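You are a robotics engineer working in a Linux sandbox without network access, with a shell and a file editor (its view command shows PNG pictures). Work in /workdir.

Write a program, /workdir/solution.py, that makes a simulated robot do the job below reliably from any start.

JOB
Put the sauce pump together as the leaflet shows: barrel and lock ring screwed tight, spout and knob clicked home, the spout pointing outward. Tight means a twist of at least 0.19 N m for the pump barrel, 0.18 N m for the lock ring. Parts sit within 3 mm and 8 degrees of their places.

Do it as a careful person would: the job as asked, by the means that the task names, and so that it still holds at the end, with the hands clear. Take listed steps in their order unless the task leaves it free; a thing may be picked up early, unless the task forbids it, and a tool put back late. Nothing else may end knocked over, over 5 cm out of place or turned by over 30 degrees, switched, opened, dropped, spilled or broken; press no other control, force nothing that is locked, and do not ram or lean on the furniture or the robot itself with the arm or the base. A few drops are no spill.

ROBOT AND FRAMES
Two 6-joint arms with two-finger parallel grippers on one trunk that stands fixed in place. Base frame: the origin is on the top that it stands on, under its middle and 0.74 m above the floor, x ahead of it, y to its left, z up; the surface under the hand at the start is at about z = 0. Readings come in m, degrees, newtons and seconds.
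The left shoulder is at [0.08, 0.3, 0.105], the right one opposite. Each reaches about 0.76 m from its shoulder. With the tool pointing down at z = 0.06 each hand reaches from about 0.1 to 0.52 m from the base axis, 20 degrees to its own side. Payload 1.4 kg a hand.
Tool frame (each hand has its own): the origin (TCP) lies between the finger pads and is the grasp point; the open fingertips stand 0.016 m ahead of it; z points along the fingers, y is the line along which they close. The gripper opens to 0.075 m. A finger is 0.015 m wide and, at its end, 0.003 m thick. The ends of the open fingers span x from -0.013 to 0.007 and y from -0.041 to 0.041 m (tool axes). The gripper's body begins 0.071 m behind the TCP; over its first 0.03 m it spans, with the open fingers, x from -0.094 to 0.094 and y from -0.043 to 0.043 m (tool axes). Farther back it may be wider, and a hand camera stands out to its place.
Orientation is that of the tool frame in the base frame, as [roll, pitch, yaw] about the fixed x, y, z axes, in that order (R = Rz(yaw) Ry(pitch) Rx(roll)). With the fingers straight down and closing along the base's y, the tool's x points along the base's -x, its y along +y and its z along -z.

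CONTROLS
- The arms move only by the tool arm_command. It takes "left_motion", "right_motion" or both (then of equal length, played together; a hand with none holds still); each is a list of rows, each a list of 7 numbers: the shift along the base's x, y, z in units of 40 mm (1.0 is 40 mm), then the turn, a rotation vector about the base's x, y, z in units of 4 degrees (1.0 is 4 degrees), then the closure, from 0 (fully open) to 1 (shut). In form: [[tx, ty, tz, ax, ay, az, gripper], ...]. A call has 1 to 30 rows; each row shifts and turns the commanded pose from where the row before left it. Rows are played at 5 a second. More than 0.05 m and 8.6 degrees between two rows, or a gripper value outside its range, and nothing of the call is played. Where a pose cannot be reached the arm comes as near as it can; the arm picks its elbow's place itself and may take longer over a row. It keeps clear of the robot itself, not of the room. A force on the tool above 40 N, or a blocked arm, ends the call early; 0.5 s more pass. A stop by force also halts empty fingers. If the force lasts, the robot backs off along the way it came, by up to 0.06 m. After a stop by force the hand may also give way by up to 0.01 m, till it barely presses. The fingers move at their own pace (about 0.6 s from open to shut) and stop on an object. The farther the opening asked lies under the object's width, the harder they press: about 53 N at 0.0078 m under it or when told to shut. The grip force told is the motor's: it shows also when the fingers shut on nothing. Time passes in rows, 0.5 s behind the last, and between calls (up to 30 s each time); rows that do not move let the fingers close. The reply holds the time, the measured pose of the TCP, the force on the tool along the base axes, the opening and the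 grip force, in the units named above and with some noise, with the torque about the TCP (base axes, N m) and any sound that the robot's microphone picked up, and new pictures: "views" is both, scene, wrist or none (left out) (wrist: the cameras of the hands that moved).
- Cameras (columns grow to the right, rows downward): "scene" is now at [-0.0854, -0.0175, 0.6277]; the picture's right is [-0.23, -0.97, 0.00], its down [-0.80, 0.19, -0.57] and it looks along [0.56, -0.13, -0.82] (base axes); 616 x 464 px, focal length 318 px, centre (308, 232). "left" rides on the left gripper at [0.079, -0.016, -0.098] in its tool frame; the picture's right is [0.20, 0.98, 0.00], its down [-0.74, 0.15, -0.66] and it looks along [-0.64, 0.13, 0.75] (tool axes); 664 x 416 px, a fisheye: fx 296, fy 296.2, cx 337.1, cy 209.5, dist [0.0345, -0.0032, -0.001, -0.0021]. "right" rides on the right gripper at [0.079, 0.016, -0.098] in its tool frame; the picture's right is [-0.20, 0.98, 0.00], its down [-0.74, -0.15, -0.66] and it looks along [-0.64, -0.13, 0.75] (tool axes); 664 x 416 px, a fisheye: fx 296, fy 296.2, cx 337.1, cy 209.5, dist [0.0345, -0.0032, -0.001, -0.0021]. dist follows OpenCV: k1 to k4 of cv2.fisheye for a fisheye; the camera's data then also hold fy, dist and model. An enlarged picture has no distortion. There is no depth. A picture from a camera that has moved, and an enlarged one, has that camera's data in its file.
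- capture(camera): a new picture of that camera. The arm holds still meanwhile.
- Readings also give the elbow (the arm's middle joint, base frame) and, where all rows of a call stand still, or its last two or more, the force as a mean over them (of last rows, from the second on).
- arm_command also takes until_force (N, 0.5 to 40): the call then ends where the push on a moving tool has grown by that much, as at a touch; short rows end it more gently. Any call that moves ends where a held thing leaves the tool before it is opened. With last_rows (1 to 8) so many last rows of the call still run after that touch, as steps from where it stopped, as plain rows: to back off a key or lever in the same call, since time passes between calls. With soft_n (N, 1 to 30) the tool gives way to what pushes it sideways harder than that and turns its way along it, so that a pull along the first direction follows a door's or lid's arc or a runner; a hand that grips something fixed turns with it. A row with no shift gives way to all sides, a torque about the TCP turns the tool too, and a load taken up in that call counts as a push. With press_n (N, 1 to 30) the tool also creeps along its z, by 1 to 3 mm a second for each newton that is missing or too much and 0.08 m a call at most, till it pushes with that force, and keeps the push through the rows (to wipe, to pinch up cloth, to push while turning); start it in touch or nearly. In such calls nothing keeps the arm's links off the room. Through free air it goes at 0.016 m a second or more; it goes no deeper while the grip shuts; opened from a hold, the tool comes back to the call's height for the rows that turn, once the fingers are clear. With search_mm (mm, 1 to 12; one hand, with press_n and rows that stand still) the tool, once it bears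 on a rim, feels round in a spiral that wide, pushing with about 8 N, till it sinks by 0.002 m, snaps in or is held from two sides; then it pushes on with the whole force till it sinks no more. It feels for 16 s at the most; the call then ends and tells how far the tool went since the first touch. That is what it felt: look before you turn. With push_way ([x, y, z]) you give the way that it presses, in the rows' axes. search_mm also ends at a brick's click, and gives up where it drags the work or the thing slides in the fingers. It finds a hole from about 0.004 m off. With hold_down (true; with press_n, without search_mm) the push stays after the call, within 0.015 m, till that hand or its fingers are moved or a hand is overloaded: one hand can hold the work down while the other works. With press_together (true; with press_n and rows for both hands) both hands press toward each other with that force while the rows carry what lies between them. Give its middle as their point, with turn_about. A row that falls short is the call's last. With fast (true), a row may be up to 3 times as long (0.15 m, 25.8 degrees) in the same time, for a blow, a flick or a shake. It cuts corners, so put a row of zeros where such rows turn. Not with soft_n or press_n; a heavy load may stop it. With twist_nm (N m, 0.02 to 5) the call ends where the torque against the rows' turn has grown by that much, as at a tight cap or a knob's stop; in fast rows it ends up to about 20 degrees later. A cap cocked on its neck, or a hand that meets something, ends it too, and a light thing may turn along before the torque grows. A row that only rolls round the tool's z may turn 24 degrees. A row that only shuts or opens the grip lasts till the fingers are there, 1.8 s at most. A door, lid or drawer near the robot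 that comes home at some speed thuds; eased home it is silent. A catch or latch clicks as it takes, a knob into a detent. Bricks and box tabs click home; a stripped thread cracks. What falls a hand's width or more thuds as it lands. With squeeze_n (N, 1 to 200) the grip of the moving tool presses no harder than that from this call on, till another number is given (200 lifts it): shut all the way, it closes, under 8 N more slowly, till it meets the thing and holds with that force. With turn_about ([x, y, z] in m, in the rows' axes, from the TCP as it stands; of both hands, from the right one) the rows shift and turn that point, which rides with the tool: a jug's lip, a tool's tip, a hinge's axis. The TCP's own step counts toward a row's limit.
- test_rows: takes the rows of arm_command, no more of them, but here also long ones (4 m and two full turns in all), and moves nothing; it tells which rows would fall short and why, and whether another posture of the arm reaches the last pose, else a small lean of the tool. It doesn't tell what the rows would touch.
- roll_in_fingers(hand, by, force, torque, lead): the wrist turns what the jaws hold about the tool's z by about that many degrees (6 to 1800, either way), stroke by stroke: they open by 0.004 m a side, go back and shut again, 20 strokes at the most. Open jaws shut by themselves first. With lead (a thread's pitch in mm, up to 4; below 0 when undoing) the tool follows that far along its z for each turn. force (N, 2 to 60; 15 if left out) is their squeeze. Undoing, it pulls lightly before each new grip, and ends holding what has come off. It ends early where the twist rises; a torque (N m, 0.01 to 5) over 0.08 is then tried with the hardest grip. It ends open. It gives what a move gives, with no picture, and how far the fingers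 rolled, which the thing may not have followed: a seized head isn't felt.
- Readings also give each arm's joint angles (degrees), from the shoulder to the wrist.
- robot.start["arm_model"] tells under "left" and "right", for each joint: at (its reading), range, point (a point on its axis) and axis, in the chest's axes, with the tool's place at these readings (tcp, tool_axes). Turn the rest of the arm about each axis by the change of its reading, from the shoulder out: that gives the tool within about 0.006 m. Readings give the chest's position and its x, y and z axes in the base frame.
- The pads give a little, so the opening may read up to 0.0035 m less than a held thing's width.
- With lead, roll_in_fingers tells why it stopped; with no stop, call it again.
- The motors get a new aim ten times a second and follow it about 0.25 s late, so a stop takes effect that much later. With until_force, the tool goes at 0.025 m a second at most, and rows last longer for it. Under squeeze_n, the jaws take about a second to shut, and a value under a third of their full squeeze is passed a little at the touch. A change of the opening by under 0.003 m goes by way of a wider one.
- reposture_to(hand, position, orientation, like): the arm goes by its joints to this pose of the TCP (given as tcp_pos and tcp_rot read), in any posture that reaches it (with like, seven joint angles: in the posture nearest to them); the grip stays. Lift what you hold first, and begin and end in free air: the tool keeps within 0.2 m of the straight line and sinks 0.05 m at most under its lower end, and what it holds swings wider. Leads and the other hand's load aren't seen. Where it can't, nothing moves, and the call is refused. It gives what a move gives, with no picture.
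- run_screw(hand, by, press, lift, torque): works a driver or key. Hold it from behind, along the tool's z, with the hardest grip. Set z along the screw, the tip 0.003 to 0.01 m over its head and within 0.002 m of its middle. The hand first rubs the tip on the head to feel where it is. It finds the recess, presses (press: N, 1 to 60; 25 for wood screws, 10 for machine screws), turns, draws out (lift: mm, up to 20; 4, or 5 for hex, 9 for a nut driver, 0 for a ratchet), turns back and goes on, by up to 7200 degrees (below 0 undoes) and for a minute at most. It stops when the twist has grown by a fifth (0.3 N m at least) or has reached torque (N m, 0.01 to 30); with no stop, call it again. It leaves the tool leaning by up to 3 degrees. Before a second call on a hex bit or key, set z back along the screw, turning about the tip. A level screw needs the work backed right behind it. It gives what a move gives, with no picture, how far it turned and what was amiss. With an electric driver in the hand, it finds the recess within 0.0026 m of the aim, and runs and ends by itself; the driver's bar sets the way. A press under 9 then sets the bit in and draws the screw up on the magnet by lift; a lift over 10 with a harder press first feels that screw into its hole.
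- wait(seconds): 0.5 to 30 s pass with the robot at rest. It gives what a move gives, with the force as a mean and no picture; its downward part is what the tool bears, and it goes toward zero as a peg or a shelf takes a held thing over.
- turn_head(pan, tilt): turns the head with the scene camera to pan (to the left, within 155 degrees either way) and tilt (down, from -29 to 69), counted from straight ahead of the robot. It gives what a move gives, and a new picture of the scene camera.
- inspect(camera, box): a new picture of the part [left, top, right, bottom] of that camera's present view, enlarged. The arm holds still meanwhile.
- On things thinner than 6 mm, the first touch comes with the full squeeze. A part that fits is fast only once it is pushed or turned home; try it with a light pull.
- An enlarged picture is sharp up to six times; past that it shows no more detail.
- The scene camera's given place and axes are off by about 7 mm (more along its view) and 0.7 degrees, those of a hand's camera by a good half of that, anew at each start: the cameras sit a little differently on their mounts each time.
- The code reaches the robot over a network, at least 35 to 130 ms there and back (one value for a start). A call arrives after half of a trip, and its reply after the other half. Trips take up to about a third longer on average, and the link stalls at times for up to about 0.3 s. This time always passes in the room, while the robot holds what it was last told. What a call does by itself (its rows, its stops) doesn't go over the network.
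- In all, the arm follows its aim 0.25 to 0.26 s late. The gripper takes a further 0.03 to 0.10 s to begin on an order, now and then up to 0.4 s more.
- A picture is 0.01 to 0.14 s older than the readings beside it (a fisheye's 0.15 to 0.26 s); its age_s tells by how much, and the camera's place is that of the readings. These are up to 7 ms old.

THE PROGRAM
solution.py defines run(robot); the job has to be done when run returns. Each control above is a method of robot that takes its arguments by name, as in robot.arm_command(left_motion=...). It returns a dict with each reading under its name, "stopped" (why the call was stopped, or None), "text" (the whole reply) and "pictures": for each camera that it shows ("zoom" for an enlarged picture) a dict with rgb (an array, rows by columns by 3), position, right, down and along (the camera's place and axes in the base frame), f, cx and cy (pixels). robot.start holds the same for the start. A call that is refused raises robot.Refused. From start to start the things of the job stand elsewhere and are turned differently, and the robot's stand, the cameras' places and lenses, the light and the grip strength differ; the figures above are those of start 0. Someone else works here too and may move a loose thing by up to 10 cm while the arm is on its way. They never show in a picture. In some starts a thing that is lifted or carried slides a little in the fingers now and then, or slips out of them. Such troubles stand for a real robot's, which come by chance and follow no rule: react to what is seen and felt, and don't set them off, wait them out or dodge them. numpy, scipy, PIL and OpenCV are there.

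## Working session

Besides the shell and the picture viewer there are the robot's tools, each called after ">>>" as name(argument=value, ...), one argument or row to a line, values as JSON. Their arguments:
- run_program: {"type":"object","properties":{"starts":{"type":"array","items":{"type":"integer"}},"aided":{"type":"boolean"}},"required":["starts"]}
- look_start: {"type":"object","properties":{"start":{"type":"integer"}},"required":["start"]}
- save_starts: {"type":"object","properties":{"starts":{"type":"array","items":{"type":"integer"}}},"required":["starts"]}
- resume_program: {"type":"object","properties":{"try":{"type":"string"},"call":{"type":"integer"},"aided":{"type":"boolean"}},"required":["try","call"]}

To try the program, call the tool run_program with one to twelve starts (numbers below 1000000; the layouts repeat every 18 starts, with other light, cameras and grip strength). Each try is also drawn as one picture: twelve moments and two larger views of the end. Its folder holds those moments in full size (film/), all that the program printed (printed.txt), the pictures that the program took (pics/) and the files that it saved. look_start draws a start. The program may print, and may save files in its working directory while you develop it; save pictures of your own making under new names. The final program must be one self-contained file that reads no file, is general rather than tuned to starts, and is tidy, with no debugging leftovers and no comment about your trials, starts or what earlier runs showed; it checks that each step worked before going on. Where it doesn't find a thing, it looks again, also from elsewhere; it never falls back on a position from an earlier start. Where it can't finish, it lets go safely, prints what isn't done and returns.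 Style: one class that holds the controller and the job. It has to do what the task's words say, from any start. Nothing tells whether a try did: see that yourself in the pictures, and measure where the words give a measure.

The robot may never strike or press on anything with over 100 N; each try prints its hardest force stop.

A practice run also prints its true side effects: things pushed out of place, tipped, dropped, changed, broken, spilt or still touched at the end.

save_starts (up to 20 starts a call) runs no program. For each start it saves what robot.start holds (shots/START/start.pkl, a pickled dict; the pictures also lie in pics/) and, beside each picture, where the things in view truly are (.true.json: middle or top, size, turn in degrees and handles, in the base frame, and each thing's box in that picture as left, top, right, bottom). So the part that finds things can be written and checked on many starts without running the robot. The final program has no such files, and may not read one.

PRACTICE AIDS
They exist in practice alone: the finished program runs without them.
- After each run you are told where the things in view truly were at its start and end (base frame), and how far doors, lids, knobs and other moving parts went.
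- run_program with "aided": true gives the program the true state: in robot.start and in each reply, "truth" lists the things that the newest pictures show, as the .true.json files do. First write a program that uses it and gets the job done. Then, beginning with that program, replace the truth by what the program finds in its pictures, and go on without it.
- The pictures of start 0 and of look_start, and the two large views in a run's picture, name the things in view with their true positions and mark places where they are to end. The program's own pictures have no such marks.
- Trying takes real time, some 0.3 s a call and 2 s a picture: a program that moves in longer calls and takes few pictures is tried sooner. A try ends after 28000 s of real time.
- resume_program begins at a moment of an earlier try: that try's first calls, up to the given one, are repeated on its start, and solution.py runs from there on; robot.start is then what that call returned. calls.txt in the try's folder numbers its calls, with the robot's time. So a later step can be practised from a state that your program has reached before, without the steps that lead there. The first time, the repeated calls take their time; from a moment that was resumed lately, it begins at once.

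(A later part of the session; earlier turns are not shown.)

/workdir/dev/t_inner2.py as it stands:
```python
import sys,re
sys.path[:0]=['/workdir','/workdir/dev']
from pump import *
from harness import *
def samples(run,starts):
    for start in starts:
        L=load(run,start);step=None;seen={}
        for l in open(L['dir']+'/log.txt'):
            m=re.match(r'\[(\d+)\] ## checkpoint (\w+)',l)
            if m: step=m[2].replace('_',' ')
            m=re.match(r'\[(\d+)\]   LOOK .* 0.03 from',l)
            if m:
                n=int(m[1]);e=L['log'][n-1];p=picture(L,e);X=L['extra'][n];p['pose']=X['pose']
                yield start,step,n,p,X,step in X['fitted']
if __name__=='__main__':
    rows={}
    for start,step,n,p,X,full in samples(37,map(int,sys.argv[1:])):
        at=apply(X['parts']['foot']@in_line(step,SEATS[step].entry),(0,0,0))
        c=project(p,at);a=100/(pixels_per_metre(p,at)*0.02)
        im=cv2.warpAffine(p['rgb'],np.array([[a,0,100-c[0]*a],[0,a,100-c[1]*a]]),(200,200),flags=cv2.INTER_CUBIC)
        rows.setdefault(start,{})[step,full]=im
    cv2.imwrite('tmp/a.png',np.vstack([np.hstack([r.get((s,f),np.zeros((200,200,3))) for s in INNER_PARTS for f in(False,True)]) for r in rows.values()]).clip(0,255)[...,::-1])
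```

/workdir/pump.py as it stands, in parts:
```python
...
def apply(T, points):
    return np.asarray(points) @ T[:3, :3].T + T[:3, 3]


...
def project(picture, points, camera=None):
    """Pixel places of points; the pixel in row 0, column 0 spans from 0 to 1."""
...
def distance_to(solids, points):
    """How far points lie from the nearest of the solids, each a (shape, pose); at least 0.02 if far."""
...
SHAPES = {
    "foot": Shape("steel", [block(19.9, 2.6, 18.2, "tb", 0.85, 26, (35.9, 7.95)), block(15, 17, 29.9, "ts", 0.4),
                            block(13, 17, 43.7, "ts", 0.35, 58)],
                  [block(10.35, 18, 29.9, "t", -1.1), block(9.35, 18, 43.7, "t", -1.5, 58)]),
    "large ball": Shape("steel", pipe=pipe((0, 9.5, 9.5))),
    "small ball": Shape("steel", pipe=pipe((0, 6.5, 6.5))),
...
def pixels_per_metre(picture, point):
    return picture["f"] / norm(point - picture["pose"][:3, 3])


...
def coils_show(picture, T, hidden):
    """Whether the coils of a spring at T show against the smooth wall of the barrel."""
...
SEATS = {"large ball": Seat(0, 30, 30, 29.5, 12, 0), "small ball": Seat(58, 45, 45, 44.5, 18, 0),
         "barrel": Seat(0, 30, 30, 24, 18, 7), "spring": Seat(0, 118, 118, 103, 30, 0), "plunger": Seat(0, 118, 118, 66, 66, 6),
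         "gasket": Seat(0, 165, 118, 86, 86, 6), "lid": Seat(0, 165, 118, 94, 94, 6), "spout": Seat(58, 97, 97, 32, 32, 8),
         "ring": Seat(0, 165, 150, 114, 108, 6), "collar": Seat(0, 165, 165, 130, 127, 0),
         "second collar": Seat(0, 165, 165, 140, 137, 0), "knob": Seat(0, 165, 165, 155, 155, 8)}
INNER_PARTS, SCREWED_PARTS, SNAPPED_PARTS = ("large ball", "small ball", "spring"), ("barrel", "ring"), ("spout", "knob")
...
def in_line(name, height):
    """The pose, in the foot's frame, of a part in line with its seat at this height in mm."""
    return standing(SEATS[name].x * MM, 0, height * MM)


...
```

>>> run_program(
  starts=[100,101,102,103,104,105,106,107,108,109,110,111],
)

```text
start 100: the program ran to its end; ended at 2784 s after 1295 calls; force stops 0; side effects: none; picture: runs/039_start100/film.png
truly, at the start (base frame, m): valve foot middle [0.111, -0.109, 0.022], turned -86.0 degrees; large ball middle [0.435, -0.005, 0.01], turned 113.0 degrees; small ball middle [0.431, -0.221, 0.007], turned 66.0 degrees; return spring middle [0.263, 0.268, 0.018], turned 68.0 degrees; plunger middle [0.2, 0.259, 0.05], turned 79.0 degrees; lid gasket middle [0.212, -0.031, 0.004], turned -4.0 degrees; pump lid middle [0.336, 0.023, 0.007], turned -87.0 degrees; portion collar middle [0.179, -0.242, 0.005], turned 61.0 degrees; portion collar middle [0.431, -0.068, 0.005], turned -34.0 degrees; pump barrel middle [0.215, 0.077, 0.05], turned -91.0 degrees; spout tube middle [0.36, -0.155, 0.068], turned 0.0 degrees; lock ring middle [0.172, -0.338, 0.009], turned -6.0 degrees; plunger knob middle [0.344, -0.223, 0.012], turned -138.0 degrees; jet strainer middle [0.341, -0.403, 0.016], turned 90.0 degrees; jet strainer middle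 [0.297, -0.403, 0.016], turned 90.0 degrees; jet strainer middle [0.341, -0.447, 0.016], turned 90.0 degrees
truly, at the end (base frame, m): valve foot middle [0.168, 0.087, 0.022], turned 72.0 degrees; small ball middle [0.178, 0.118, 0.025], turned 110.0 degrees; plunger middle [0.26, 0.285, 0.011], turned 114.0 degrees; lid gasket middle [0.212, -0.031, 0.004], turned -4.0 degrees; pump lid middle [0.336, 0.023, 0.007], turned -87.0 degrees; portion collar middle [0.179, -0.242, 0.005], turned 61.0 degrees; portion collar middle [0.431, -0.068, 0.005], turned -34.0 degrees; pump barrel middle [0.16, 0.063, 0.068], turned -94.0 degrees; spout tube middle [0.36, -0.155, 0.068], turned 0.0 degrees; lock ring middle [0.172, -0.338, 0.009], turned -6.0 degrees; plunger knob middle [0.344, -0.223, 0.012], turned -138.0 degrees; spray header middle [0.255, -0.67, 0.02], turned -90.0 degrees; jet strainer middle [0.209, -0.447, 0.016], turned 90.0 degrees; jet strainer middle [0.209, -0.403, 0.016], turned 90.0 degrees; jet strainer middle [0.253, -0.447, 0.016], turned 90.0 degrees; white divider middle [0.321, 0.77, 0.033], turned -90.0 degrees
Trouble: the foot slipped out of the fingers.
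Trouble: the foot is not where it was.
Trouble: the spring slipped out of the fingers.
Trouble: the plunger slipped out of the fingers.
Trouble: the plunger is nowhere to be seen.
Trouble: the plunger is nowhere to be seen.
Trouble: the plunger is nowhere to be seen.
Trouble: the plunger is nowhere to be seen.
Trouble: the plunger is nowhere to be seen.
Trouble: the plunger is nowhere to be seen.
Not done: fitting the plunger, fitting the gasket, fitting the lid, fitting the spout, fitting the ring, fitting the collar, fitting the second collar, fitting the knob.
calls 1295 clock 2783.9 cpu 395

start 101: the program ran to its end; ended at 1405 s after 720 calls; force stops 0; side effects: none; picture: runs/039_start101/film.png
truly, at the start (base frame, m): valve foot middle [0.278, 0.091, 0.022], turned -170.0 degrees; large ball middle [0.449, -0.283, 0.01], turned 88.0 degrees; return spring middle [0.398, 0.106, 0.018], turned 173.0 degrees; plunger middle [0.148, 0.163, 0.05], turned 94.0 degrees; lid gasket middle [0.383, 0.205, 0.004], turned -76.0 degrees; pump lid middle [0.414, -0.063, 0.007], turned -105.0 degrees; portion collar middle [0.313, -0.135, 0.005], turned -88.0 degrees; pump barrel middle [0.505, 0.251, 0.05], turned 27.0 degrees; spout tube middle [0.4, -0.236, 0.068], turned -11.0 degrees; lock ring middle [0.276, -0.022, 0.009], turned -156.0 degrees; plunger knob middle [0.331, -0.318, 0.012], turned 163.0 degrees; drying block middle [0.321, -0.221, 0.017], turned -101.0 degrees; jet strainer middle [0.391, -0.453, 0.016], turned 90.0 degrees; jet strainer middle [0.347, -0.453, 0.016], turned 90.0 degrees; jet strainer middle [0.303, -0.453, 0.016], turned 90.0 degrees; strainer block middle [0.325, -0.475, 0.007], turned -90.0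 degrees
truly, at the end (base frame, m): valve foot middle [0.151, -0.016, 0.022], turned 110.0 degrees; small ball middle [0.14, 0.015, 0.025], turned 34.0 degrees; return spring middle [0.159, -0.04, 0.048], turned 131.0 degrees; plunger middle [0.159, -0.041, 0.116], turned 84.0 degrees; pump lid middle [0.151, -0.017, 0.101], turned 111.0 degrees; portion collar middle [0.159, -0.041, 0.142], turned 2.0 degrees; portion collar middle [0.159, -0.041, 0.132], turned -53.0 degrees; pump barrel middle [0.159, -0.04, 0.068], turned -42.0 degrees; spout tube middle [0.131, 0.039, 0.097], turned 110.0 degrees; lock ring middle [0.159, -0.04, 0.117], turned -161.0 degrees; plunger knob middle [0.159, -0.041, 0.167], turned -131.0 degrees; jet strainer middle [0.259, -0.497, 0.016], turned 90.0 degrees; jet strainer middle [0.259, -0.453, 0.016], turned 90.0 degrees; spray header middle [0.305, -0.72, 0.02], turned -90.0 degrees; strainer block middle [0.325, -0.475, 0.007], turned -90.0 degrees
The pump is put together.
calls 720 clock 1405.1 cpu 145

start 102: the program ran to its end; ended at 1421 s after 755 calls; force stops 0; side effects: none; picture: runs/039_start102/film.png
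truly, at the start (base frame, m): valve foot middle [0.332, 0.073, 0.022], turned 65.0 degrees; large ball middle [0.199, -0.173, 0.01], turned -25.0 degrees; return spring middle [0.199, -0.125, 0.018], turned 101.0 degrees; lid gasket middle [0.346, 0.395, 0.004], turned 89.0 degrees; pump lid middle [0.174, 0.148, 0.007], turned -11.0 degrees; portion collar middle [0.245, -0.27, 0.005], turned -147.0 degrees; portion collar middle [0.196, 0.049, 0.005], turned 76.0 degrees; pump barrel middle [0.391, 0.206, 0.05], turned -31.0 degrees; spout tube middle [0.433, -0.065, 0.068], turned 1.0 degrees; lock ring middle [0.513, -0.19, 0.009], turned 99.0 degrees; plunger knob middle [0.121, 0.011, 0.012], turned -125.0 degrees; jet strainer middle [0.391, -0.353, 0.016], turned 90.0 degrees; jet strainer middle [0.347, -0.353, 0.016], turned 90.0 degrees; jet strainer middle [0.391, -0.397, 0.016], turned 90.0 degrees; jet strainer middle [0.303, -0.353, 0.016], turned 90.0 degrees; jet strainer middle [0.347, -0.397, 0.016], turned 90.0 degrees
truly, at the end (base frame, m): valve foot middle [0.264, 0.046, 0.022], turned 72.0 degrees; large ball middle [0.257, 0.022, 0.028], turned 82.0 degrees; small ball middle [0.274, 0.077, 0.025], turned -166.0 degrees; return spring middle [0.256, 0.023, 0.048], turned 114.0 degrees; plunger middle [0.256, 0.022, 0.116], turned 9.0 degrees; pump lid middle [0.264, 0.045, 0.101], turned 72.0 degrees; portion collar middle [0.256, 0.022, 0.132], turned -75.0 degrees; portion collar middle [0.256, 0.022, 0.142], turned 132.0 degrees; pump barrel middle [0.256, 0.021, 0.068], turned -64.0 degrees; spout tube middle [0.282, 0.102, 0.097], turned 72.0 degrees; lock ring middle [0.256, 0.021, 0.117], turned 117.0 degrees; plunger knob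 middle [0.256, 0.022, 0.167], turned -98.0 degrees; spray header middle [0.305, -0.62, 0.02], turned -90.0 degrees; jet strainer middle [0.259, -0.397, 0.016], turned 90.0 degrees
The pump is put together.
calls 755 clock 1420.5 cpu 149

start 103: the program ran to its end; ended at 1414 s after 731 calls; force stops 0; side effects: none; picture: runs/039_start103/film.png
truly, at the start (base frame, m): valve foot middle [0.169, -0.191, 0.022], turned 110.0 degrees; large ball middle [0.336, -0.119, 0.01], turned 69.0 degrees; return spring middle [0.452, 0.201, 0.018], turned -145.0 degrees; plunger middle [0.355, 0.212, 0.05], turned 166.0 degrees; lid gasket middle [0.273, -0.094, 0.004], turned 81.0 degrees; pump lid middle [0.432, 0.037, 0.007], turned 123.0 degrees; portion collar middle [0.223, -0.311, 0.005], turned 40.0 degrees; portion collar middle [0.431, -0.317, 0.005], turned -123.0 degrees; pump barrel middle [0.138, 0.17, 0.05], turned -25.0 degrees; spout tube middle [0.406, -0.216, 0.068], turned -10.0 degrees; lock ring middle [0.427, -0.087, 0.009], turned 84.0 degrees; plunger knob middle [0.157, 0.019, 0.012], turned 162.0 degrees; drying block middle [0.327, -0.202, 0.017], turned -100.0 degrees; jet strainer middle [0.391, -0.453, 0.016], turned 90.0 degrees; jet strainer middle [0.347, -0.453, 0.016], turned 90.0 degrees; jet strainer middle [0.303, -0.453, 0.016], turned 90.0 degrees
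truly, at the end (base frame, m): valve foot middle [0.253, 0.086, 0.022], turned 112.0 degrees; small ball middle [0.241, 0.116, 0.025], turned 93.0 degrees; plunger middle [0.263, 0.062, 0.116], turned 130.0 degrees; lid gasket middle [0.263, 0.063, 0.09], turned 79.0 degrees; pump lid middle [0.253, 0.085, 0.101], turned 113.0 degrees; portion collar middle [0.263, 0.062, 0.132], turned 140.0 degrees; portion collar middle [0.263, 0.062, 0.142], turned -53.0 degrees; pump barrel middle [0.262, 0.062, 0.068], turned -47.0 degrees; spout tube middle [0.231, 0.14, 0.097], turned 111.0 degrees; lock ring middle [0.262, 0.062, 0.117], turned 110.0 degrees; plunger knob middle [0.263, 0.062, 0.167], turned 153.0 degrees; jet strainer middle [0.259, -0.497, 0.016], turned 90.0 degrees; jet strainer middle [0.259, -0.453, 0.016], turned 90.0 degrees; spray header middle [0.305, -0.72, 0.02], turned -90.0 degrees; jet strainer middle [0.303, -0.497, 0.016], turned 90.0 degrees; jet strainer middle [0.303, -0.453, 0.016], turned 90.0 degrees
The pump is put together.
calls 731 clock 1414.1 cpu 149

start 104: the program ran to its end; ended at 1987 s after 911 calls; force stops 0; side effects: none; picture: runs/039_start104/film.png
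truly, at the start (base frame, m): valve foot middle [0.317, 0.155, 0.022], turned 17.0 degrees; large ball middle [0.494, -0.221, 0.01], turned 149.0 degrees; small ball middle [0.233, -0.26, 0.007], turned 143.0 degrees; return spring middle [0.25, 0.012, 0.018], turned -17.0 degrees; plunger middle [0.182, 0.326, 0.05], turned -59.0 degrees; lid gasket middle [0.117, -0.093, 0.004], turned -7.0 degrees; pump lid middle [0.449, 0.05, 0.007], turned -94.0 degrees; portion collar middle [0.328, -0.212, 0.005], turned 28.0 degrees; portion collar middle [0.234, -0.206, 0.005], turned -82.0 degrees; pump barrel middle [0.141, 0.129, 0.05], turned -123.0 degrees; spout tube middle [0.417, -0.099, 0.068], turned -5.0 degrees; lock ring middle [0.332, 0.032, 0.009], turned -116.0 degrees; plunger knob middle [0.299, -0.277, 0.012], turned 76.0 degrees; jet strainer middle [0.391, -0.353, 0.016], turned 90.0 degrees; jet strainer middle [0.347, -0.353, 0.016], turned 90.0 degrees; jet strainer middle [0.391, -0.397, 0.016], turned 90.0 degrees
truly, at the end (base frame, m): valve foot middle [0.197, -0.048, 0.022], turned -91.0 degrees; small ball middle [0.196, -0.081, 0.025], turned -153.0 degrees; return spring middle [0.198, -0.022, 0.048], turned -3.0 degrees; plunger middle [0.182, 0.326, 0.05], turned -59.0 degrees; lid gasket middle [0.117, -0.093, 0.004], turned -7.0 degrees; pump lid middle [0.449, 0.05, 0.007], turned -94.0 degrees; portion collar middle [0.328, -0.212, 0.005], turned 28.0 degrees; portion collar middle [0.234, -0.206, 0.005], turned -82.0 degrees; pump barrel middle [0.197, -0.022, 0.068], turned -124.0 degrees; spout tube middle [0.417, -0.099, 0.068], turned -5.0 degrees; lock ring middle [0.332, 0.032, 0.009], turned -116.0 degrees; plunger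 knob middle [0.299, -0.277, 0.012], turned 76.0 degrees; spray header middle [0.305, -0.62, 0.02], turned -90.0 degrees; jet strainer middle [0.259, -0.397, 0.016], turned 90.0 degrees; jet strainer middle [0.259, -0.353, 0.016], turned 90.0 degrees; jet strainer middle [0.303, -0.397, 0.016], turned 90.0 degrees
Trouble: the foot is not where it was.
Trouble: the spring is not in the pump.
Trouble: the spring is not where it was.
Trouble: the spring is not where it was.
Trouble: the spring is not where it was.
Trouble: the spring is nowhere to be seen.
Trouble: the spring is nowhere to be seen.
Trouble: the spring is nowhere to be seen.
Not done: fitting the spring, fitting the plunger, fitting the gasket, fitting the lid, fitting the spout, fitting the ring, fitting the collar, fitting the second collar, fitting the knob.
calls 911 clock 1986.7 cpu 309

start 105: the program ran to its end; ended at 1550 s after 812 calls; force stops 0; side effects: none; picture: runs/039_start105/film.png
truly, at the start (base frame, m): valve foot middle [0.393, -0.204, 0.022], turned 9.0 degrees; large ball middle [0.14, -0.265, 0.01], turned -89.0 degrees; return spring middle [0.285, 0.111, 0.018], turned 113.0 degrees; plunger middle [0.422, 0.119, 0.05], turned 156.0 degrees; lid gasket middle [0.317, 0.013, 0.004], turned -106.0 degrees; pump lid middle [0.42, -0.045, 0.007], turned -99.0 degrees; portion collar middle [0.302, -0.455, 0.005], turned 38.0 degrees; portion collar middle [0.137, -0.422, 0.005], turned 92.0 degrees; pump barrel middle [0.12, 0.121, 0.05], turned 137.0 degrees; spout tube middle [0.393, -0.343, 0.068], turned -5.0 degrees; lock ring middle [0.287, -0.18, 0.009], turned 167.0 degrees; plunger knob middle [0.434, -0.44, 0.012], turned -10.0 degrees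; drying block middle [0.313, -0.337, 0.017], turned -95.0 degrees; sauce pump leaflet middle [0.62, -0.153, 0.133], turned -91.0 degrees; yellow divider middle [0.411, 0.62, 0.033], turned -90.0 degrees; white divider middle [0.371, 0.62, 0.033], turned -90.0 degrees
truly, at the end (base frame, m): valve foot middle [0.219, 0.027, 0.022], turned 92.0 degrees; large ball middle [0.22, 0.002, 0.028], turned -48.0 degrees; small ball middle [0.218, 0.059, 0.025], turned -83.0 degrees; plunger middle [0.22, 0.002, 0.116], turned 127.0 degrees; lid gasket middle [0.219, 0.001, 0.09], turned -104.0 degrees; pump lid middle [0.219, 0.027, 0.101], turned 92.0 degrees; portion collar middle [0.22, 0.002, 0.132], turned 131.0 degrees; portion collar middle [0.22, 0.002, 0.142], turned -96.0 degrees; pump barrel middle [0.219, 0.001, 0.068], turned 153.0 degrees; spout tube middle [0.217, 0.085, 0.097], turned 92.0 degrees; lock ring middle [0.219, 0.001, 0.117], turned 158.0 degrees; plunger knob middle [0.22, 0.002, 0.167], turned 66.0 degrees; jet strainer middle [0.259, -0.597, 0.016], turned 90.0 degrees; jet strainer middle [0.259, -0.553, 0.016], turned 90.0 degrees; jet strainer middle [0.303, -0.597, 0.016], turned 90.0 degrees; jet strainer middle [0.303, -0.553, 0.016], turned 90.0 degrees
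Trouble: the second collar slipped out of the fingers.
The pump is put together.
calls 812 clock 1550.2 cpu 177

start 106: the program ran to its end; ended at 1453 s after 767 calls; force stops 0; side effects: none; picture: runs/039_start106/film.png
truly, at the start (base frame, m): valve foot middle [0.432, 0.168, 0.022], turned -29.0 degrees; large ball middle [0.133, -0.139, 0.01], turned -16.0 degrees; return spring middle [0.252, 0.296, 0.018], turned -76.0 degrees; plunger middle [0.233, 0.126, 0.05], turned -50.0 degrees; lid gasket middle [0.166, 0.22, 0.004], turned -118.0 degrees; pump lid middle [0.443, -0.046, 0.007], turned 96.0 degrees; portion collar middle [0.198, -0.257, 0.005], turned -104.0 degrees; pump barrel middle [0.303, 0.024, 0.05], turned 178.0 degrees; spout tube middle [0.445, -0.18, 0.068], turned 11.0 degrees; lock ring middle [0.189, 0.006, 0.009], turned -19.0 degrees; plunger knob middle [0.42, -0.322, 0.012], turned -74.0 degrees; drying block middle [0.366, -0.196, 0.017], turned -79.0 degrees; jet strainer middle [0.391, -0.453, 0.016], turned 90.0 degrees; jet strainer middle [0.347, -0.453, 0.016], turned 90.0 degrees; jet strainer middle [0.303, -0.453, 0.016], turned 90.0 degrees; strainer block middle [0.325, -0.475, 0.007], turned -90.0 degrees
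truly, at the end (base frame, m): valve foot middle [0.222, -0.016, 0.022], turned 87.0 degrees; large ball middle [0.22, -0.042, 0.028], turned -48.0 degrees; plunger middle [0.221, -0.042, 0.116], turned -51.0 degrees; lid gasket middle [0.22, -0.043, 0.09], turned -106.0 degrees; pump lid middle [0.222, -0.017, 0.101], turned 87.0 degrees; portion collar middle [0.221, -0.042, 0.142], turned 150.0 degrees; portion collar middle [0.221, -0.042, 0.132], turned -32.0 degrees; pump barrel middle [0.221, -0.042, 0.068], turned 160.0 degrees; spout tube middle [0.225, 0.042, 0.097], turned 88.0 degrees; lock ring middle [0.221, -0.042, 0.117], turned -72.0 degrees; plunger knob middle [0.221, -0.042, 0.167], turned -17.0 degrees; jet strainer middle [0.259, -0.497, 0.016], turned 90.0 degrees; jet strainer middle [0.259, -0.453, 0.016], turned 90.0 degrees; spray header middle [0.305, -0.72, 0.02], turned -90.0 degrees; jet strainer middle [0.303, -0.497, 0.016], turned 90.0 degrees; jet strainer middle [0.303, -0.453, 0.016], turned 90.0 degrees
Trouble: the ring is not where it was.
The pump is put together.
calls 767 clock 1452.7 cpu 186

start 107: the program ran to its end; ended at 1407 s after 728 calls; force stops 0; side effects: none; picture: runs/039_start107/film.png
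truly, at the start (base frame, m): valve foot middle [0.262, 0.164, 0.022], turned 115.0 degrees; large ball middle [0.11, -0.03, 0.01], turned -178.0 degrees; return spring middle [0.139, 0.161, 0.018], turned -176.0 degrees; plunger middle [0.404, -0.002, 0.05], turned 156.0 degrees; lid gasket middle [0.294, 0.367, 0.004], turned -136.0 degrees; pump lid middle [0.458, 0.138, 0.007], turned -97.0 degrees; portion collar middle [0.24, -0.231, 0.005], turned -135.0 degrees; portion collar middle [0.139, 0.018, 0.005], turned -149.0 degrees; pump barrel middle [0.214, 0.027, 0.05], turned -5.0 degrees; spout tube middle [0.447, -0.118, 0.068], turned -7.0 degrees; lock ring middle [0.475, 0.001, 0.009], turned -106.0 degrees; plunger knob middle [0.375, -0.192, 0.012], turned -153.0 degrees; jet strainer middle [0.391, -0.353, 0.016], turned 90.0 degrees; jet strainer middle [0.347, -0.353, 0.016], turned 90.0 degrees; jet strainer middle [0.391, -0.397, 0.016], turned 90.0 degrees; jet strainer middle [0.303, -0.353, 0.016], turned 90.0 degrees
truly, at the end (base frame, m): valve foot middle [0.258, 0.008, 0.022], turned 94.0 degrees; large ball middle [0.26, -0.018, 0.028], turned -146.0 degrees; small ball middle [0.256, 0.04, 0.025], turned 112.0 degrees; return spring middle [0.259, -0.018, 0.048], turned 154.0 degrees; plunger middle [0.259, -0.018, 0.116], turned 161.0 degrees; pump lid middle [0.258, 0.006, 0.101], turned 95.0 degrees; portion collar middle [0.259, -0.019, 0.142], turned -86.0 degrees; portion collar middle [0.259, -0.019, 0.132], turned -130.0 degrees; pump barrel middle [0.26, -0.018, 0.068], turned -1.0 degrees; spout tube middle [0.254, 0.066, 0.097], turned 95.0 degrees; lock ring middle [0.26, -0.018, 0.117], turned -96.0 degrees; plunger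 knob middle [0.259, -0.018, 0.167], turned -118.0 degrees; spray header middle [0.305, -0.62, 0.02], turned -90.0 degrees; jet strainer middle [0.259, -0.397, 0.016], turned 90.0 degrees
The pump is put together.
calls 728 clock 1406.7 cpu 143

start 108: the program ran to its end; ended at 1513 s after 758 calls; force stops 0; side effects: none; picture: runs/039_start108/film.png
truly, at the start (base frame, m): valve foot middle [0.172, 0.018, 0.022], turned -99.0 degrees; large ball middle [0.241, -0.008, 0.01], turned -103.0 degrees; small ball middle [0.322, -0.217, 0.007], turned 2.0 degrees; return spring middle [0.173, -0.191, 0.018], turned -171.0 degrees; plunger middle [0.254, -0.063, 0.05], turned -151.0 degrees; lid gasket middle [0.319, 0.005, 0.004], turned 174.0 degrees; pump lid middle [0.426, 0.031, 0.007], turned -89.0 degrees; portion collar middle [0.406, -0.236, 0.005], turned -87.0 degrees; portion collar middle [0.352, -0.323, 0.005], turned 129.0 degrees; pump barrel middle [0.283, 0.142, 0.05], turned 43.0 degrees; spout tube middle [0.403, -0.129, 0.068], turned 6.0 degrees; lock ring middle [0.521, -0.269, 0.009], turned 26.0 degrees; plunger knob middle [0.273, -0.35, 0.012], turned 17.0 degrees; jet strainer middle [0.391, -0.453, 0.016], turned 90.0 degrees; jet strainer middle [0.347, -0.453, 0.016], turned 90.0 degrees; jet strainer middle [0.303, -0.453, 0.016], turned 90.0 degrees
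truly, at the end (base frame, m): valve foot middle [0.177, 0.05, 0.022], turned 88.0 degrees; large ball middle [0.176, 0.024, 0.028], turned -88.0 degrees; small ball middle [0.177, 0.082, 0.025], turned -7.0 degrees; return spring middle [0.176, 0.024, 0.048], turned 89.0 degrees; plunger middle [0.176, 0.024, 0.116], turned -154.0 degrees; lid gasket middle [0.176, 0.024, 0.09], turned 161.0 degrees; pump lid middle [0.177, 0.049, 0.101], turned 89.0 degrees; portion collar middle [0.176, 0.024, 0.132], turned -29.0 degrees; portion collar middle [0.176, 0.024, 0.142], turned -156.0 degrees; pump barrel middle [0.176, 0.024, 0.068], turned 11.0 degrees; spout tube middle [0.178, 0.108, 0.097], turned 89.0 degrees; lock ring middle [0.176, 0.024, 0.117], turned 90.0 degrees; plunger knob middle [0.176, 0.024, 0.167], turned 106.0 degrees; jet strainer middle [0.259, -0.497, 0.016], turned 90.0 degrees; jet strainer middle [0.259, -0.453, 0.016], turned 90.0 degrees; spray header middle [0.305, -0.72, 0.02], turned -90.0 degrees
Trouble: the spring is not where it was.
Trouble: the ring is not where it was.
The pump is put together.
calls 758 clock 1512.4 cpu 198

start 109: the program ran to its end; ended at 3045 s after 1406 calls; force stops 0; side effects: none; picture: runs/039_start109/film.png
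truly, at the start (base frame, m): valve foot middle [0.092, 0.024, 0.022], turned -84.0 degrees; large ball middle [0.457, -0.112, 0.01], turned 165.0 degrees; return spring middle [0.324, 0.254, 0.018], turned 120.0 degrees; plunger middle [0.393, 0.336, 0.05], turned -78.0 degrees; lid gasket middle [0.235, 0.356, 0.004], turned -82.0 degrees; pump lid middle [0.412, 0.216, 0.007], turned -92.0 degrees; portion collar middle [0.388, -0.167, 0.005], turned -70.0 degrees; portion collar middle [0.31, 0.098, 0.005], turned 8.0 degrees; pump barrel middle [0.341, 0.503, 0.05], turned 44.0 degrees; spout tube middle [0.398, 0.028, 0.068], turned 37.0 degrees; lock ring middle [0.242, 0.111, 0.009], turned -104.0 degrees; plunger knob middle [0.312, 0.147, 0.012], turned -10.0 degrees; jet strainer middle [0.391, -0.297, 0.016], turned 90.0 degrees; jet strainer middle [0.391, -0.253, 0.016], turned 90.0 degrees; jet strainer middle [0.347, -0.297, 0.016], turned 90.0 degrees; jet strainer middle [0.347, -0.253, 0.016], turned 90.0 degrees
truly, at the end (base frame, m): valve foot middle [0.151, -0.035, 0.022], turned 112.0 degrees; large ball middle [0.16, -0.059, 0.028], turned -172.0 degrees; small ball middle [0.139, -0.006, 0.025], turned 168.0 degrees; return spring middle [0.16, -0.061, 0.048], turned 48.0 degrees; plunger middle [0.161, -0.06, 0.116], turned -162.0 degrees; lid gasket middle [0.16, -0.059, 0.09], turned 146.0 degrees; pump lid middle [0.16, -0.034, 0.102], turned 90.0 degrees; portion collar middle [0.388, -0.167, 0.005], turned -70.0 degrees; portion collar middle [0.31, 0.098, 0.005], turned 8.0 degrees; pump barrel middle [0.161, -0.06, 0.068], turned -69.0 degrees; spout tube middle [0.158, 0.016, 0.07], turned 99.0 degrees; lock ring middle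 [0.242, 0.111, 0.009], turned -104.0 degrees; plunger knob middle [0.312, 0.147, 0.012], turned -10.0 degrees; kitchen scale middle [-0.26, -0.97, 0.169], turned 180.0 degrees; spray header middle [0.305, -0.52, 0.02], turned -90.0 degrees
Trouble: the foot is not where it was.
Trouble: the spout does not sit right.
Trouble: the spout is nowhere to be seen.
Trouble: the spout is nowhere to be seen.
Trouble: the spout is nowhere to be seen.
Trouble: the spout is nowhere to be seen.
Trouble: the spout is nowhere to be seen.
Trouble: the spout is nowhere to be seen.
Not done: fitting the spout, fitting the ring, fitting the collar, fitting the second collar, fitting the knob.
calls 1406 clock 3045.0 cpu 333

start 110: the program ran to its end; ended at 1394 s after 727 calls; force stops 0; side effects: none; picture: runs/039_start110/film.png
truly, at the start (base frame, m): valve foot middle [0.139, 0.083, 0.022], turned -96.0 degrees; large ball middle [0.172, -0.049, 0.01], turned 118.0 degrees; small ball middle [0.295, -0.04, 0.007], turned -74.0 degrees; return spring middle [0.178, -0.105, 0.018], turned -111.0 degrees; plunger middle [0.454, 0.206, 0.05], turned 48.0 degrees; lid gasket middle [0.332, 0.041, 0.004], turned 168.0 degrees; pump lid middle [0.403, -0.084, 0.007], turned 9.0 degrees; portion collar middle [0.228, -0.088, 0.005], turned -74.0 degrees; portion collar middle [0.318, -0.267, 0.005], turned 172.0 degrees; pump barrel middle [0.212, 0.198, 0.05], turned -109.0 degrees; spout tube middle [0.41, -0.205, 0.068], turned 0.0 degrees; lock ring middle [0.414, -0.289, 0.009], turned 174.0 degrees; plunger knob middle [0.317, -0.329, 0.012], turned -163.0 degrees; drying block middle [0.33, -0.205, 0.017], turned -90.0 degrees; jet strainer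 middle [0.391, -0.453, 0.016], turned 90.0 degrees; jet strainer middle [0.347, -0.453, 0.016], turned 90.0 degrees
truly, at the end (base frame, m): valve foot middle [0.179, 0.048, 0.022], turned 90.0 degrees; large ball middle [0.179, 0.023, 0.028], turned 114.0 degrees; small ball middle [0.179, 0.08, 0.025], turned -85.0 degrees; return spring middle [0.179, 0.021, 0.048], turned -85.0 degrees; plunger middle [0.179, 0.023, 0.116], turned 2.0 degrees; pump lid middle [0.18, 0.047, 0.101], turned 90.0 degrees; portion collar middle [0.179, 0.022, 0.142], turned -15.0 degrees; portion collar middle [0.18, 0.022, 0.132], turned 172.0 degrees; pump barrel middle [0.179, 0.022, 0.068], turned -124.0 degrees; spout tube middle [0.179, 0.106, 0.097], turned 90.0 degrees; lock ring middle [0.179, 0.022, 0.117], turned -137.0 degrees; plunger knob middle [0.179, 0.023, 0.167], turned -89.0 degrees; jet strainer middle [0.259, -0.497, 0.016], turned 90.0 degrees; jet strainer middle [0.259, -0.453, 0.016], turned 90.0 degrees; spray header middle [0.305, -0.72, 0.02], turned -90.0 degrees; jet strainer middle [0.303, -0.497, 0.016], turned 90.0 degrees
The pump is put together.
calls 727 clock 1393.6 cpu 148

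start 111: the program ran to its end; ended at 1454 s after 727 calls; force stops 0; side effects: none; picture: runs/039_start111/film.png
truly, at the start (base frame, m): valve foot middle [0.464, 0.354, 0.022], turned 74.0 degrees; large ball middle [0.313, -0.046, 0.01], turned 102.0 degrees; small ball middle [0.331, 0.14, 0.007], turned 60.0 degrees; return spring middle [0.146, 0.094, 0.018], turned -84.0 degrees; plunger middle [0.258, 0.377, 0.05], turned -100.0 degrees; lid gasket middle [0.189, -0.019, 0.004], turned -144.0 degrees; pump lid middle [0.435, 0.159, 0.007], turned -81.0 degrees; portion collar middle [0.216, 0.146, 0.005], turned 33.0 degrees; portion collar middle [0.226, 0.071, 0.005], turned -170.0 degrees; pump barrel middle [0.07, 0.149, 0.05], turned -98.0 degrees; spout tube middle [0.427, -0.14, 0.068], turned -5.0 degrees; lock ring middle [0.274, 0.21, 0.009], turned -100.0 degrees; plunger knob middle [0.338, 0.08, 0.012], turned -109.0 degrees; jet strainer middle [0.391, -0.353, 0.016], turned 90.0 degrees; jet strainer middle [0.347, -0.353, 0.016], turned 90.0 degrees; jet strainer middle [0.391, -0.397, 0.016], turned 90.0 degrees
truly, at the end (base frame, m): valve foot middle [0.152, -0.037, 0.022], turned 113.0 degrees; large ball middle [0.161, -0.061, 0.028], turned 124.0 degrees; small ball middle [0.139, -0.007, 0.025], turned -12.0 degrees; return spring middle [0.162, -0.061, 0.048], turned -92.0 degrees; plunger middle [0.162, -0.061, 0.116], turned 178.0 degrees; lid gasket middle [0.161, -0.062, 0.09], turned -76.0 degrees; pump lid middle [0.152, -0.038, 0.101], turned 113.0 degrees; portion collar middle [0.162, -0.06, 0.142], turned 10.0 degrees; portion collar middle [0.162, -0.061, 0.132], turned -177.0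 degrees; pump barrel middle [0.162, -0.061, 0.068], turned -105.0 degrees; spout tube middle [0.129, 0.017, 0.097], turned 113.0 degrees; lock ring middle [0.162, -0.061, 0.117], turned -162.0 degrees; plunger knob middle [0.162, -0.061, 0.167], turned -87.0 degrees; spray header middle [0.305, -0.62, 0.02], turned -90.0 degrees; jet strainer middle [0.259, -0.397, 0.016], turned 90.0 degrees; jet strainer middle [0.259, -0.353, 0.016], turned 90.0 degrees
The pump is put together.
calls 727 clock 1454.0 cpu 144
```

```bash
cd /workdir; sed -n '/checkpoint lid/,/TROUBLE/p' runs/039_start109/log.txt | cut -c1-190 | head -50; echo; sed -n '/checkpoint spring/,/TROUBLE/p' runs/039_start104/log.txt | grep LOOK | cut -c1-200; cd dev; python3 - <<'E'
from t_inner2 import *
ims=[]
for start,step,n,p,X,full in samples(39,range(100,112)):
    if step!='spring': continue
    foot=X['parts']['foot'];T=foot@in_line(step,SEATS[step].home)
    solids=[(SHAPES[k],X['parts'][k]) for k in X['fitted'] if k not in INNER_PARTS]
    import pump
    got=[];real=pump.agreement
    def spy(f,px,nn):
        r=real(f,px,nn);got.append((r.mean(),px));return r
    pump.agreement=spy;coils_show(p,T,lambda q:distance_to(solids,q));pump.agreement=real
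    at=apply(foot@in_line(step,SEATS[step].entry),(0,0,0));c=project(p,at);a=120/(pixels_per_metre(p,at)*0.02)
    im=cv2.warpAffine(p['rgb'],np.array([[a,0,120-c[0]*a],[0,a,120-c[1]*a]]),(240,240),flags=cv2.INTER_CUBIC).clip(0,255).astype(np.uint8)
    if got:
        for v in ((got[0][1]-c)*a+120)[::5]: cv2.circle(im,(int(v[0]),int(v[1])),0,(255,255,0),-1)
    cv2.putText(im,f'{start} {got[0][0] if got else -1:.2f}',(3,16),0,.5,(255,255,0),1);ims.append(im)
ims+=[ims[0]*0]*(-len(ims)%5)
cv2.imwrite('../tmp/a.png',np.vstack([np.hstack(ims[k:k+5]) for k in range(0,len(ims),5)])[...,::-1])
E
```

```text
[459] ## checkpoint lid clock 911.3 cpu 122
[459] PICK lid left tilt 20 merit 2.5 at [413.12 240.51]
[464]   fit lid 0.85 at [412.8  239.76   0.  ] d [-0.31 -0.75  0.  ] w [ 0.   -0.   -0.08]
[472]   fit lid 0.80 at [412.18 239.99  20.92] d [-0.26 -1.04  0.33] w [ 0.18 -0.12  0.42]
[472] BRING merit 2.1 to [160.16 -59.68  94.  ] q [-75.56   9.99  93.67  52.57   2.89   1.38]
[476]   fit lid 0.78 at [162.42 -59.9  176.5 ] d [-0.09  0.01  0.04] w [-0.06  0.02  0.03]
[476]   pump 0.76 at [160.68 -59.74  -0.01] 112.4 d [ 0.5  -0.1  -0.01] w [ 0.02 -0.01 -0.  ]
[481]   fit lid 0.80 at [161.26 -60.06 121.17] d [ 0.02 -0.03 -0.06] w [ 0.07 -0.05  0.01]
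[481]   pump 0.48 at [161.18 -59.76   0.16] 112.4 d [ 1.04 -0.08  0.16] w [-0.    0.01 -0.01]
[481]   pump 0.49 at [161.27 -60.     0.  ] 109.7 d [ 1.1  -0.35  0.  ] w [-0.   0.  -2.7]
[481]   pump 0.48 at [161.31 -59.98   0.  ] 98.9 d [ 1.15 -0.29  0.  ] w [0.   0.   1.53]
[481]   pump 0.44 at [161.26 -59.93   0.  ] 127.0 d [ 1.09 -0.25  0.  ] w [ 0.   -0.   -0.41]
[484]   aligned [-0.16  0.32  0.25] lean 0.1
[485]    ! {'until_force': 6} ["left joints allow a turn about the tool's z of: [120.0, -120.0]", "stopped in row 20 (left hand): the force on the tool changed by as much as was asked; the c
[485] LOWER lid True [-0.22  0.44  0.72]  p [160.65 -54.43 116.11] F [-0.5, 1.2, -0.4] M [0.0, -0.01, 0.05] w 47.8
[490]   pump 0.78 at [160.19 -59.58   0.  ] 112.3 d [0.03 0.1  0.  ] w [ 0.    0.   -0.14]
[490]   fit plunger 0.75 at [160.11 -59.62  65.97] d [-0.08 -0.05 -0.03] w [0.05 0.21 0.  ]
[490]   fit lid 0.81 at [160.53 -59.24  93.99] d [ 0.34  0.34 -0.01] w [ 0.01  0.07 -0.26]
[490]   fit lid 0.81 at [160.69 -59.23  93.72] d [ 0.16  0.01 -0.27] w [0.02 0.05 0.06]
[490] ## checkpoint spout clock 972.8 cpu 130
[490] PICK spout right tilt 28 merit 3.0 at [376.02  10.16]
[495]   fit spout 0.84 at [376.26  10.42   4.03] d [ 0.24  0.26 -0.01] w [-0.02 -0.01 -0.52]
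[503]   fit spout 0.79 at [375.25  10.19  62.25] d [-0.32  0.6   0.42] w [ 0.36  0.08 -0.01]
[503] BRING merit 2.6 to [138.23  -5.9   32.  ] q [ 64.31  -5.62 108.73  59.02 -23.34 -45.89]
[506]   fit spout 0.69 at [138.94  -6.56 104.36] d [ 0.09  0.81 -0.59] w [ 0.17 -0.19  0.  ]
[506]   pump 0.77 at [159.19 -59.25   0.05] 112.3 d [-1.22  0.35 -0.01] w [-0.03 -0.08  0.09]
[511]   fit spout 0.70 at [137.93  -4.71  99.97] d [ 0.01  0.39 -0.4 ] w [ 0.16 -0.01 -0.01]
[511]   pump 0.75 at [160.24 -59.77  -0.08] 112.2 d [-0.1  -0.1  -0.16] w [-0.05 -0.09 -0.02]
[514]   aligned [-0.38 -0.62 -0.28] lean 0.3
[515]    ! {'until_force': 8} ["right joints allow a turn about the tool's z of: [180.0, -70.0]", "stopped in row 7 (right hand): the force on the tool changed by as much as was asked; the c
[516]    ! {'press_n': 5, 'search_mm': 3, 'push_way': [0.0, 0.0, -1.0]} ["right joints allow a turn about the tool's z of: [180.0, -70.0]", 'the right tool went since the first touch: [0.000
[517]    ! {'until_force': 8} ["right joints allow a turn about the tool's z of: [180.0, -70.0]", "stopped in row 5 (right hand): the force on the tool changed by as much as was asked; the c
[518]    ! {'press_n': 5, 'search_mm': 3, 'push_way': [0.0, 0.0, -1.0]} ["right joints allow a turn about the tool's z of: [180.0, -70.0]", 'the right tool went since the first touch: [0.001
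[519]    ! {'until_force': 8} ["right joints allow a turn about the tool's z of: [180.0, -60.0]", "stopped in row 4 (right hand): the force on the tool changed by as much as was asked; the c
[519] LOWER spout False [ 0.34 15.58 10.76]  p [142.62 -10.07 143.61] F [-0.9, -0.5, -0.4] M [0.08, 0.04, -0.01] w 17.3
[522]   fit spout 0.65 at [144.24  -2.52  99.35] d [ 5.03 -9.31 -0.22] w [-4.68 -2.48 -0.28]
[522]   pump 0.43 at [159.69 -59.58   0.06] 112.2 d [-0.53  0.02  0.04] w [ 0.   -0.06 -0.08]
[522]   pump 0.73 at [159.66 -60.03  -0.  ] 104.9 d [ 6.56  1.85 -0.  ] w [-0.   -0.   -7.35]
[522]   pump 0.74 at [159.66 -59.96  -0.  ] 104.9 d [-7.54 -3.72 -0.  ] w [-0.   -0.    7.66]
[522]   pump 0.44 at [159.5  -59.53   0.  ] 126.4 d [0.08 0.35 0.  ] w [ 0.   -0.   -0.82]
[527]   fit spout 0.71 at [144.9   -6.88  99.29] d [ 0.36 -2.39 -0.34] w [-1.42 -0.36  0.01]
[527]   pump 0.78 at [159.11 -59.45   0.11] 105.2 d [-0.99  0.64  0.02] w [-0.08 -0.08  0.3 ]
[530]   aligned [-0.81 -0.02  0.22] lean 0.0
[532]    ! {'until_force': 8} ["right joints allow a turn about the tool's z of: [170.0, -80.0]", "stopped in row 13 (right hand): the force on the tool changed by as much as was asked; the 
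[533]    ! {'press_n': 5, 'search_mm': 3, 'push_way': [0.0, 0.0, -1.0]} ["right joints allow a turn about the tool's z of: [170.0, -80.0]", 'the right tool went since the first touch: [0.000
[534]    ! {'until_force': 8} ["right joints allow a turn about the tool's z of: [170.0, -80.0]", "stopped in row 3 (right hand): the force on the tool changed by as much as was asked; the c
[535]    ! {'press_n': 5, 'search_mm': 3, 'push_way': [0.0, 0.0, -1.0]} ["right joints allow a turn about the tool's z of: [170.0, -70.0]", 'the right tool went since the first touch: [0.001
[536]    ! {'until_force': 8} ["right joints allow a turn about the tool's z of: [170.0, -70.0]", "stopped in row 5 (right hand): the force on the tool changed by as much as was asked; the c
[536] LOWER spout False [ 3.19 18.77 10.43]  p [149.19  -2.09 143.06] F [-1.0, -0.2, -0.2] M [0.04, 0.03, -0.04] w 17.0
[539]   fit spout 0.86 at [152.14  -1.07  99.33] d [  4.22 -13.25   0.2 ] w [-6.51 -2.15 -0.21]

[393]   LOOK [197.2  -22.24 118.09] 0.03 from [-27.38  -8.03 137.35]
[401]   LOOK [197.38 -22.41 118.  ] 0.03 from [-23.29   7.2  137.06]
[409]   LOOK [197.39 -22.39 118.  ] 0.03 from [-22.82   3.89 141.08]
```

View /workdir/tmp/a.png

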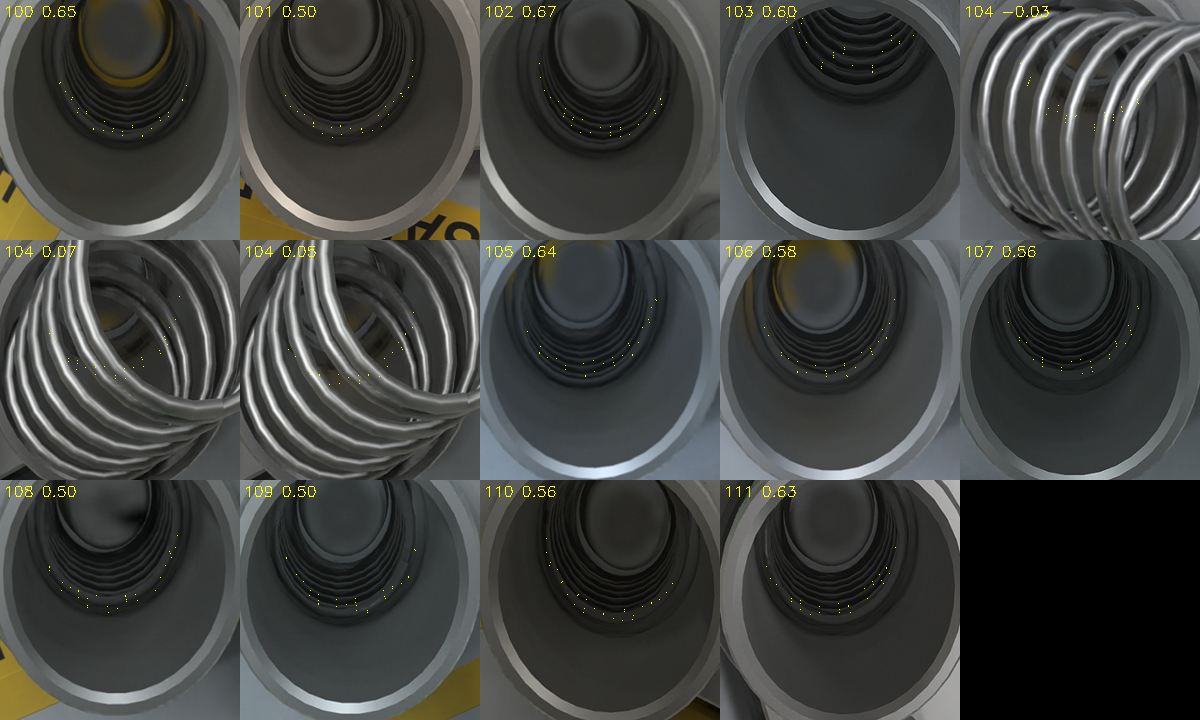

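```bash
cd /workdir && ls && wc -l src/* && cat build.sh && cat dev/full.py && ls runs | tail -20
```

```text
__pycache__
build.sh
dev
old
pics
pump.py
runs
shots
solution.py
src
start0
tmp
tools.py
   215 src/10_geometry.py
   195 src/20_calibration.py
   189 src/30_shapes.py
    31 src/35_parts.py
   301 src/40_vision.py
   240 src/50_planning.py
   360 src/60_controller.py
   143 src/70_handling.py
   134 src/80_fitting.py
   125 src/90_job.py
  1933 total
#!/bin/sh
cd /workdir; cat src/*.py > pump.py
import sys; sys.path.insert(0,'/workdir/dev')
from rig import *
def run(robot): guarded(Rig(robot))
037_start15
037_start16
037_start17
037_start6
037_start7
037_start8
037_start9
038_start8
039_start100
039_start101
039_start102
039_start103
039_start104
039_start105
039_start106
039_start107
039_start108
039_start109
039_start110
039_start111
```

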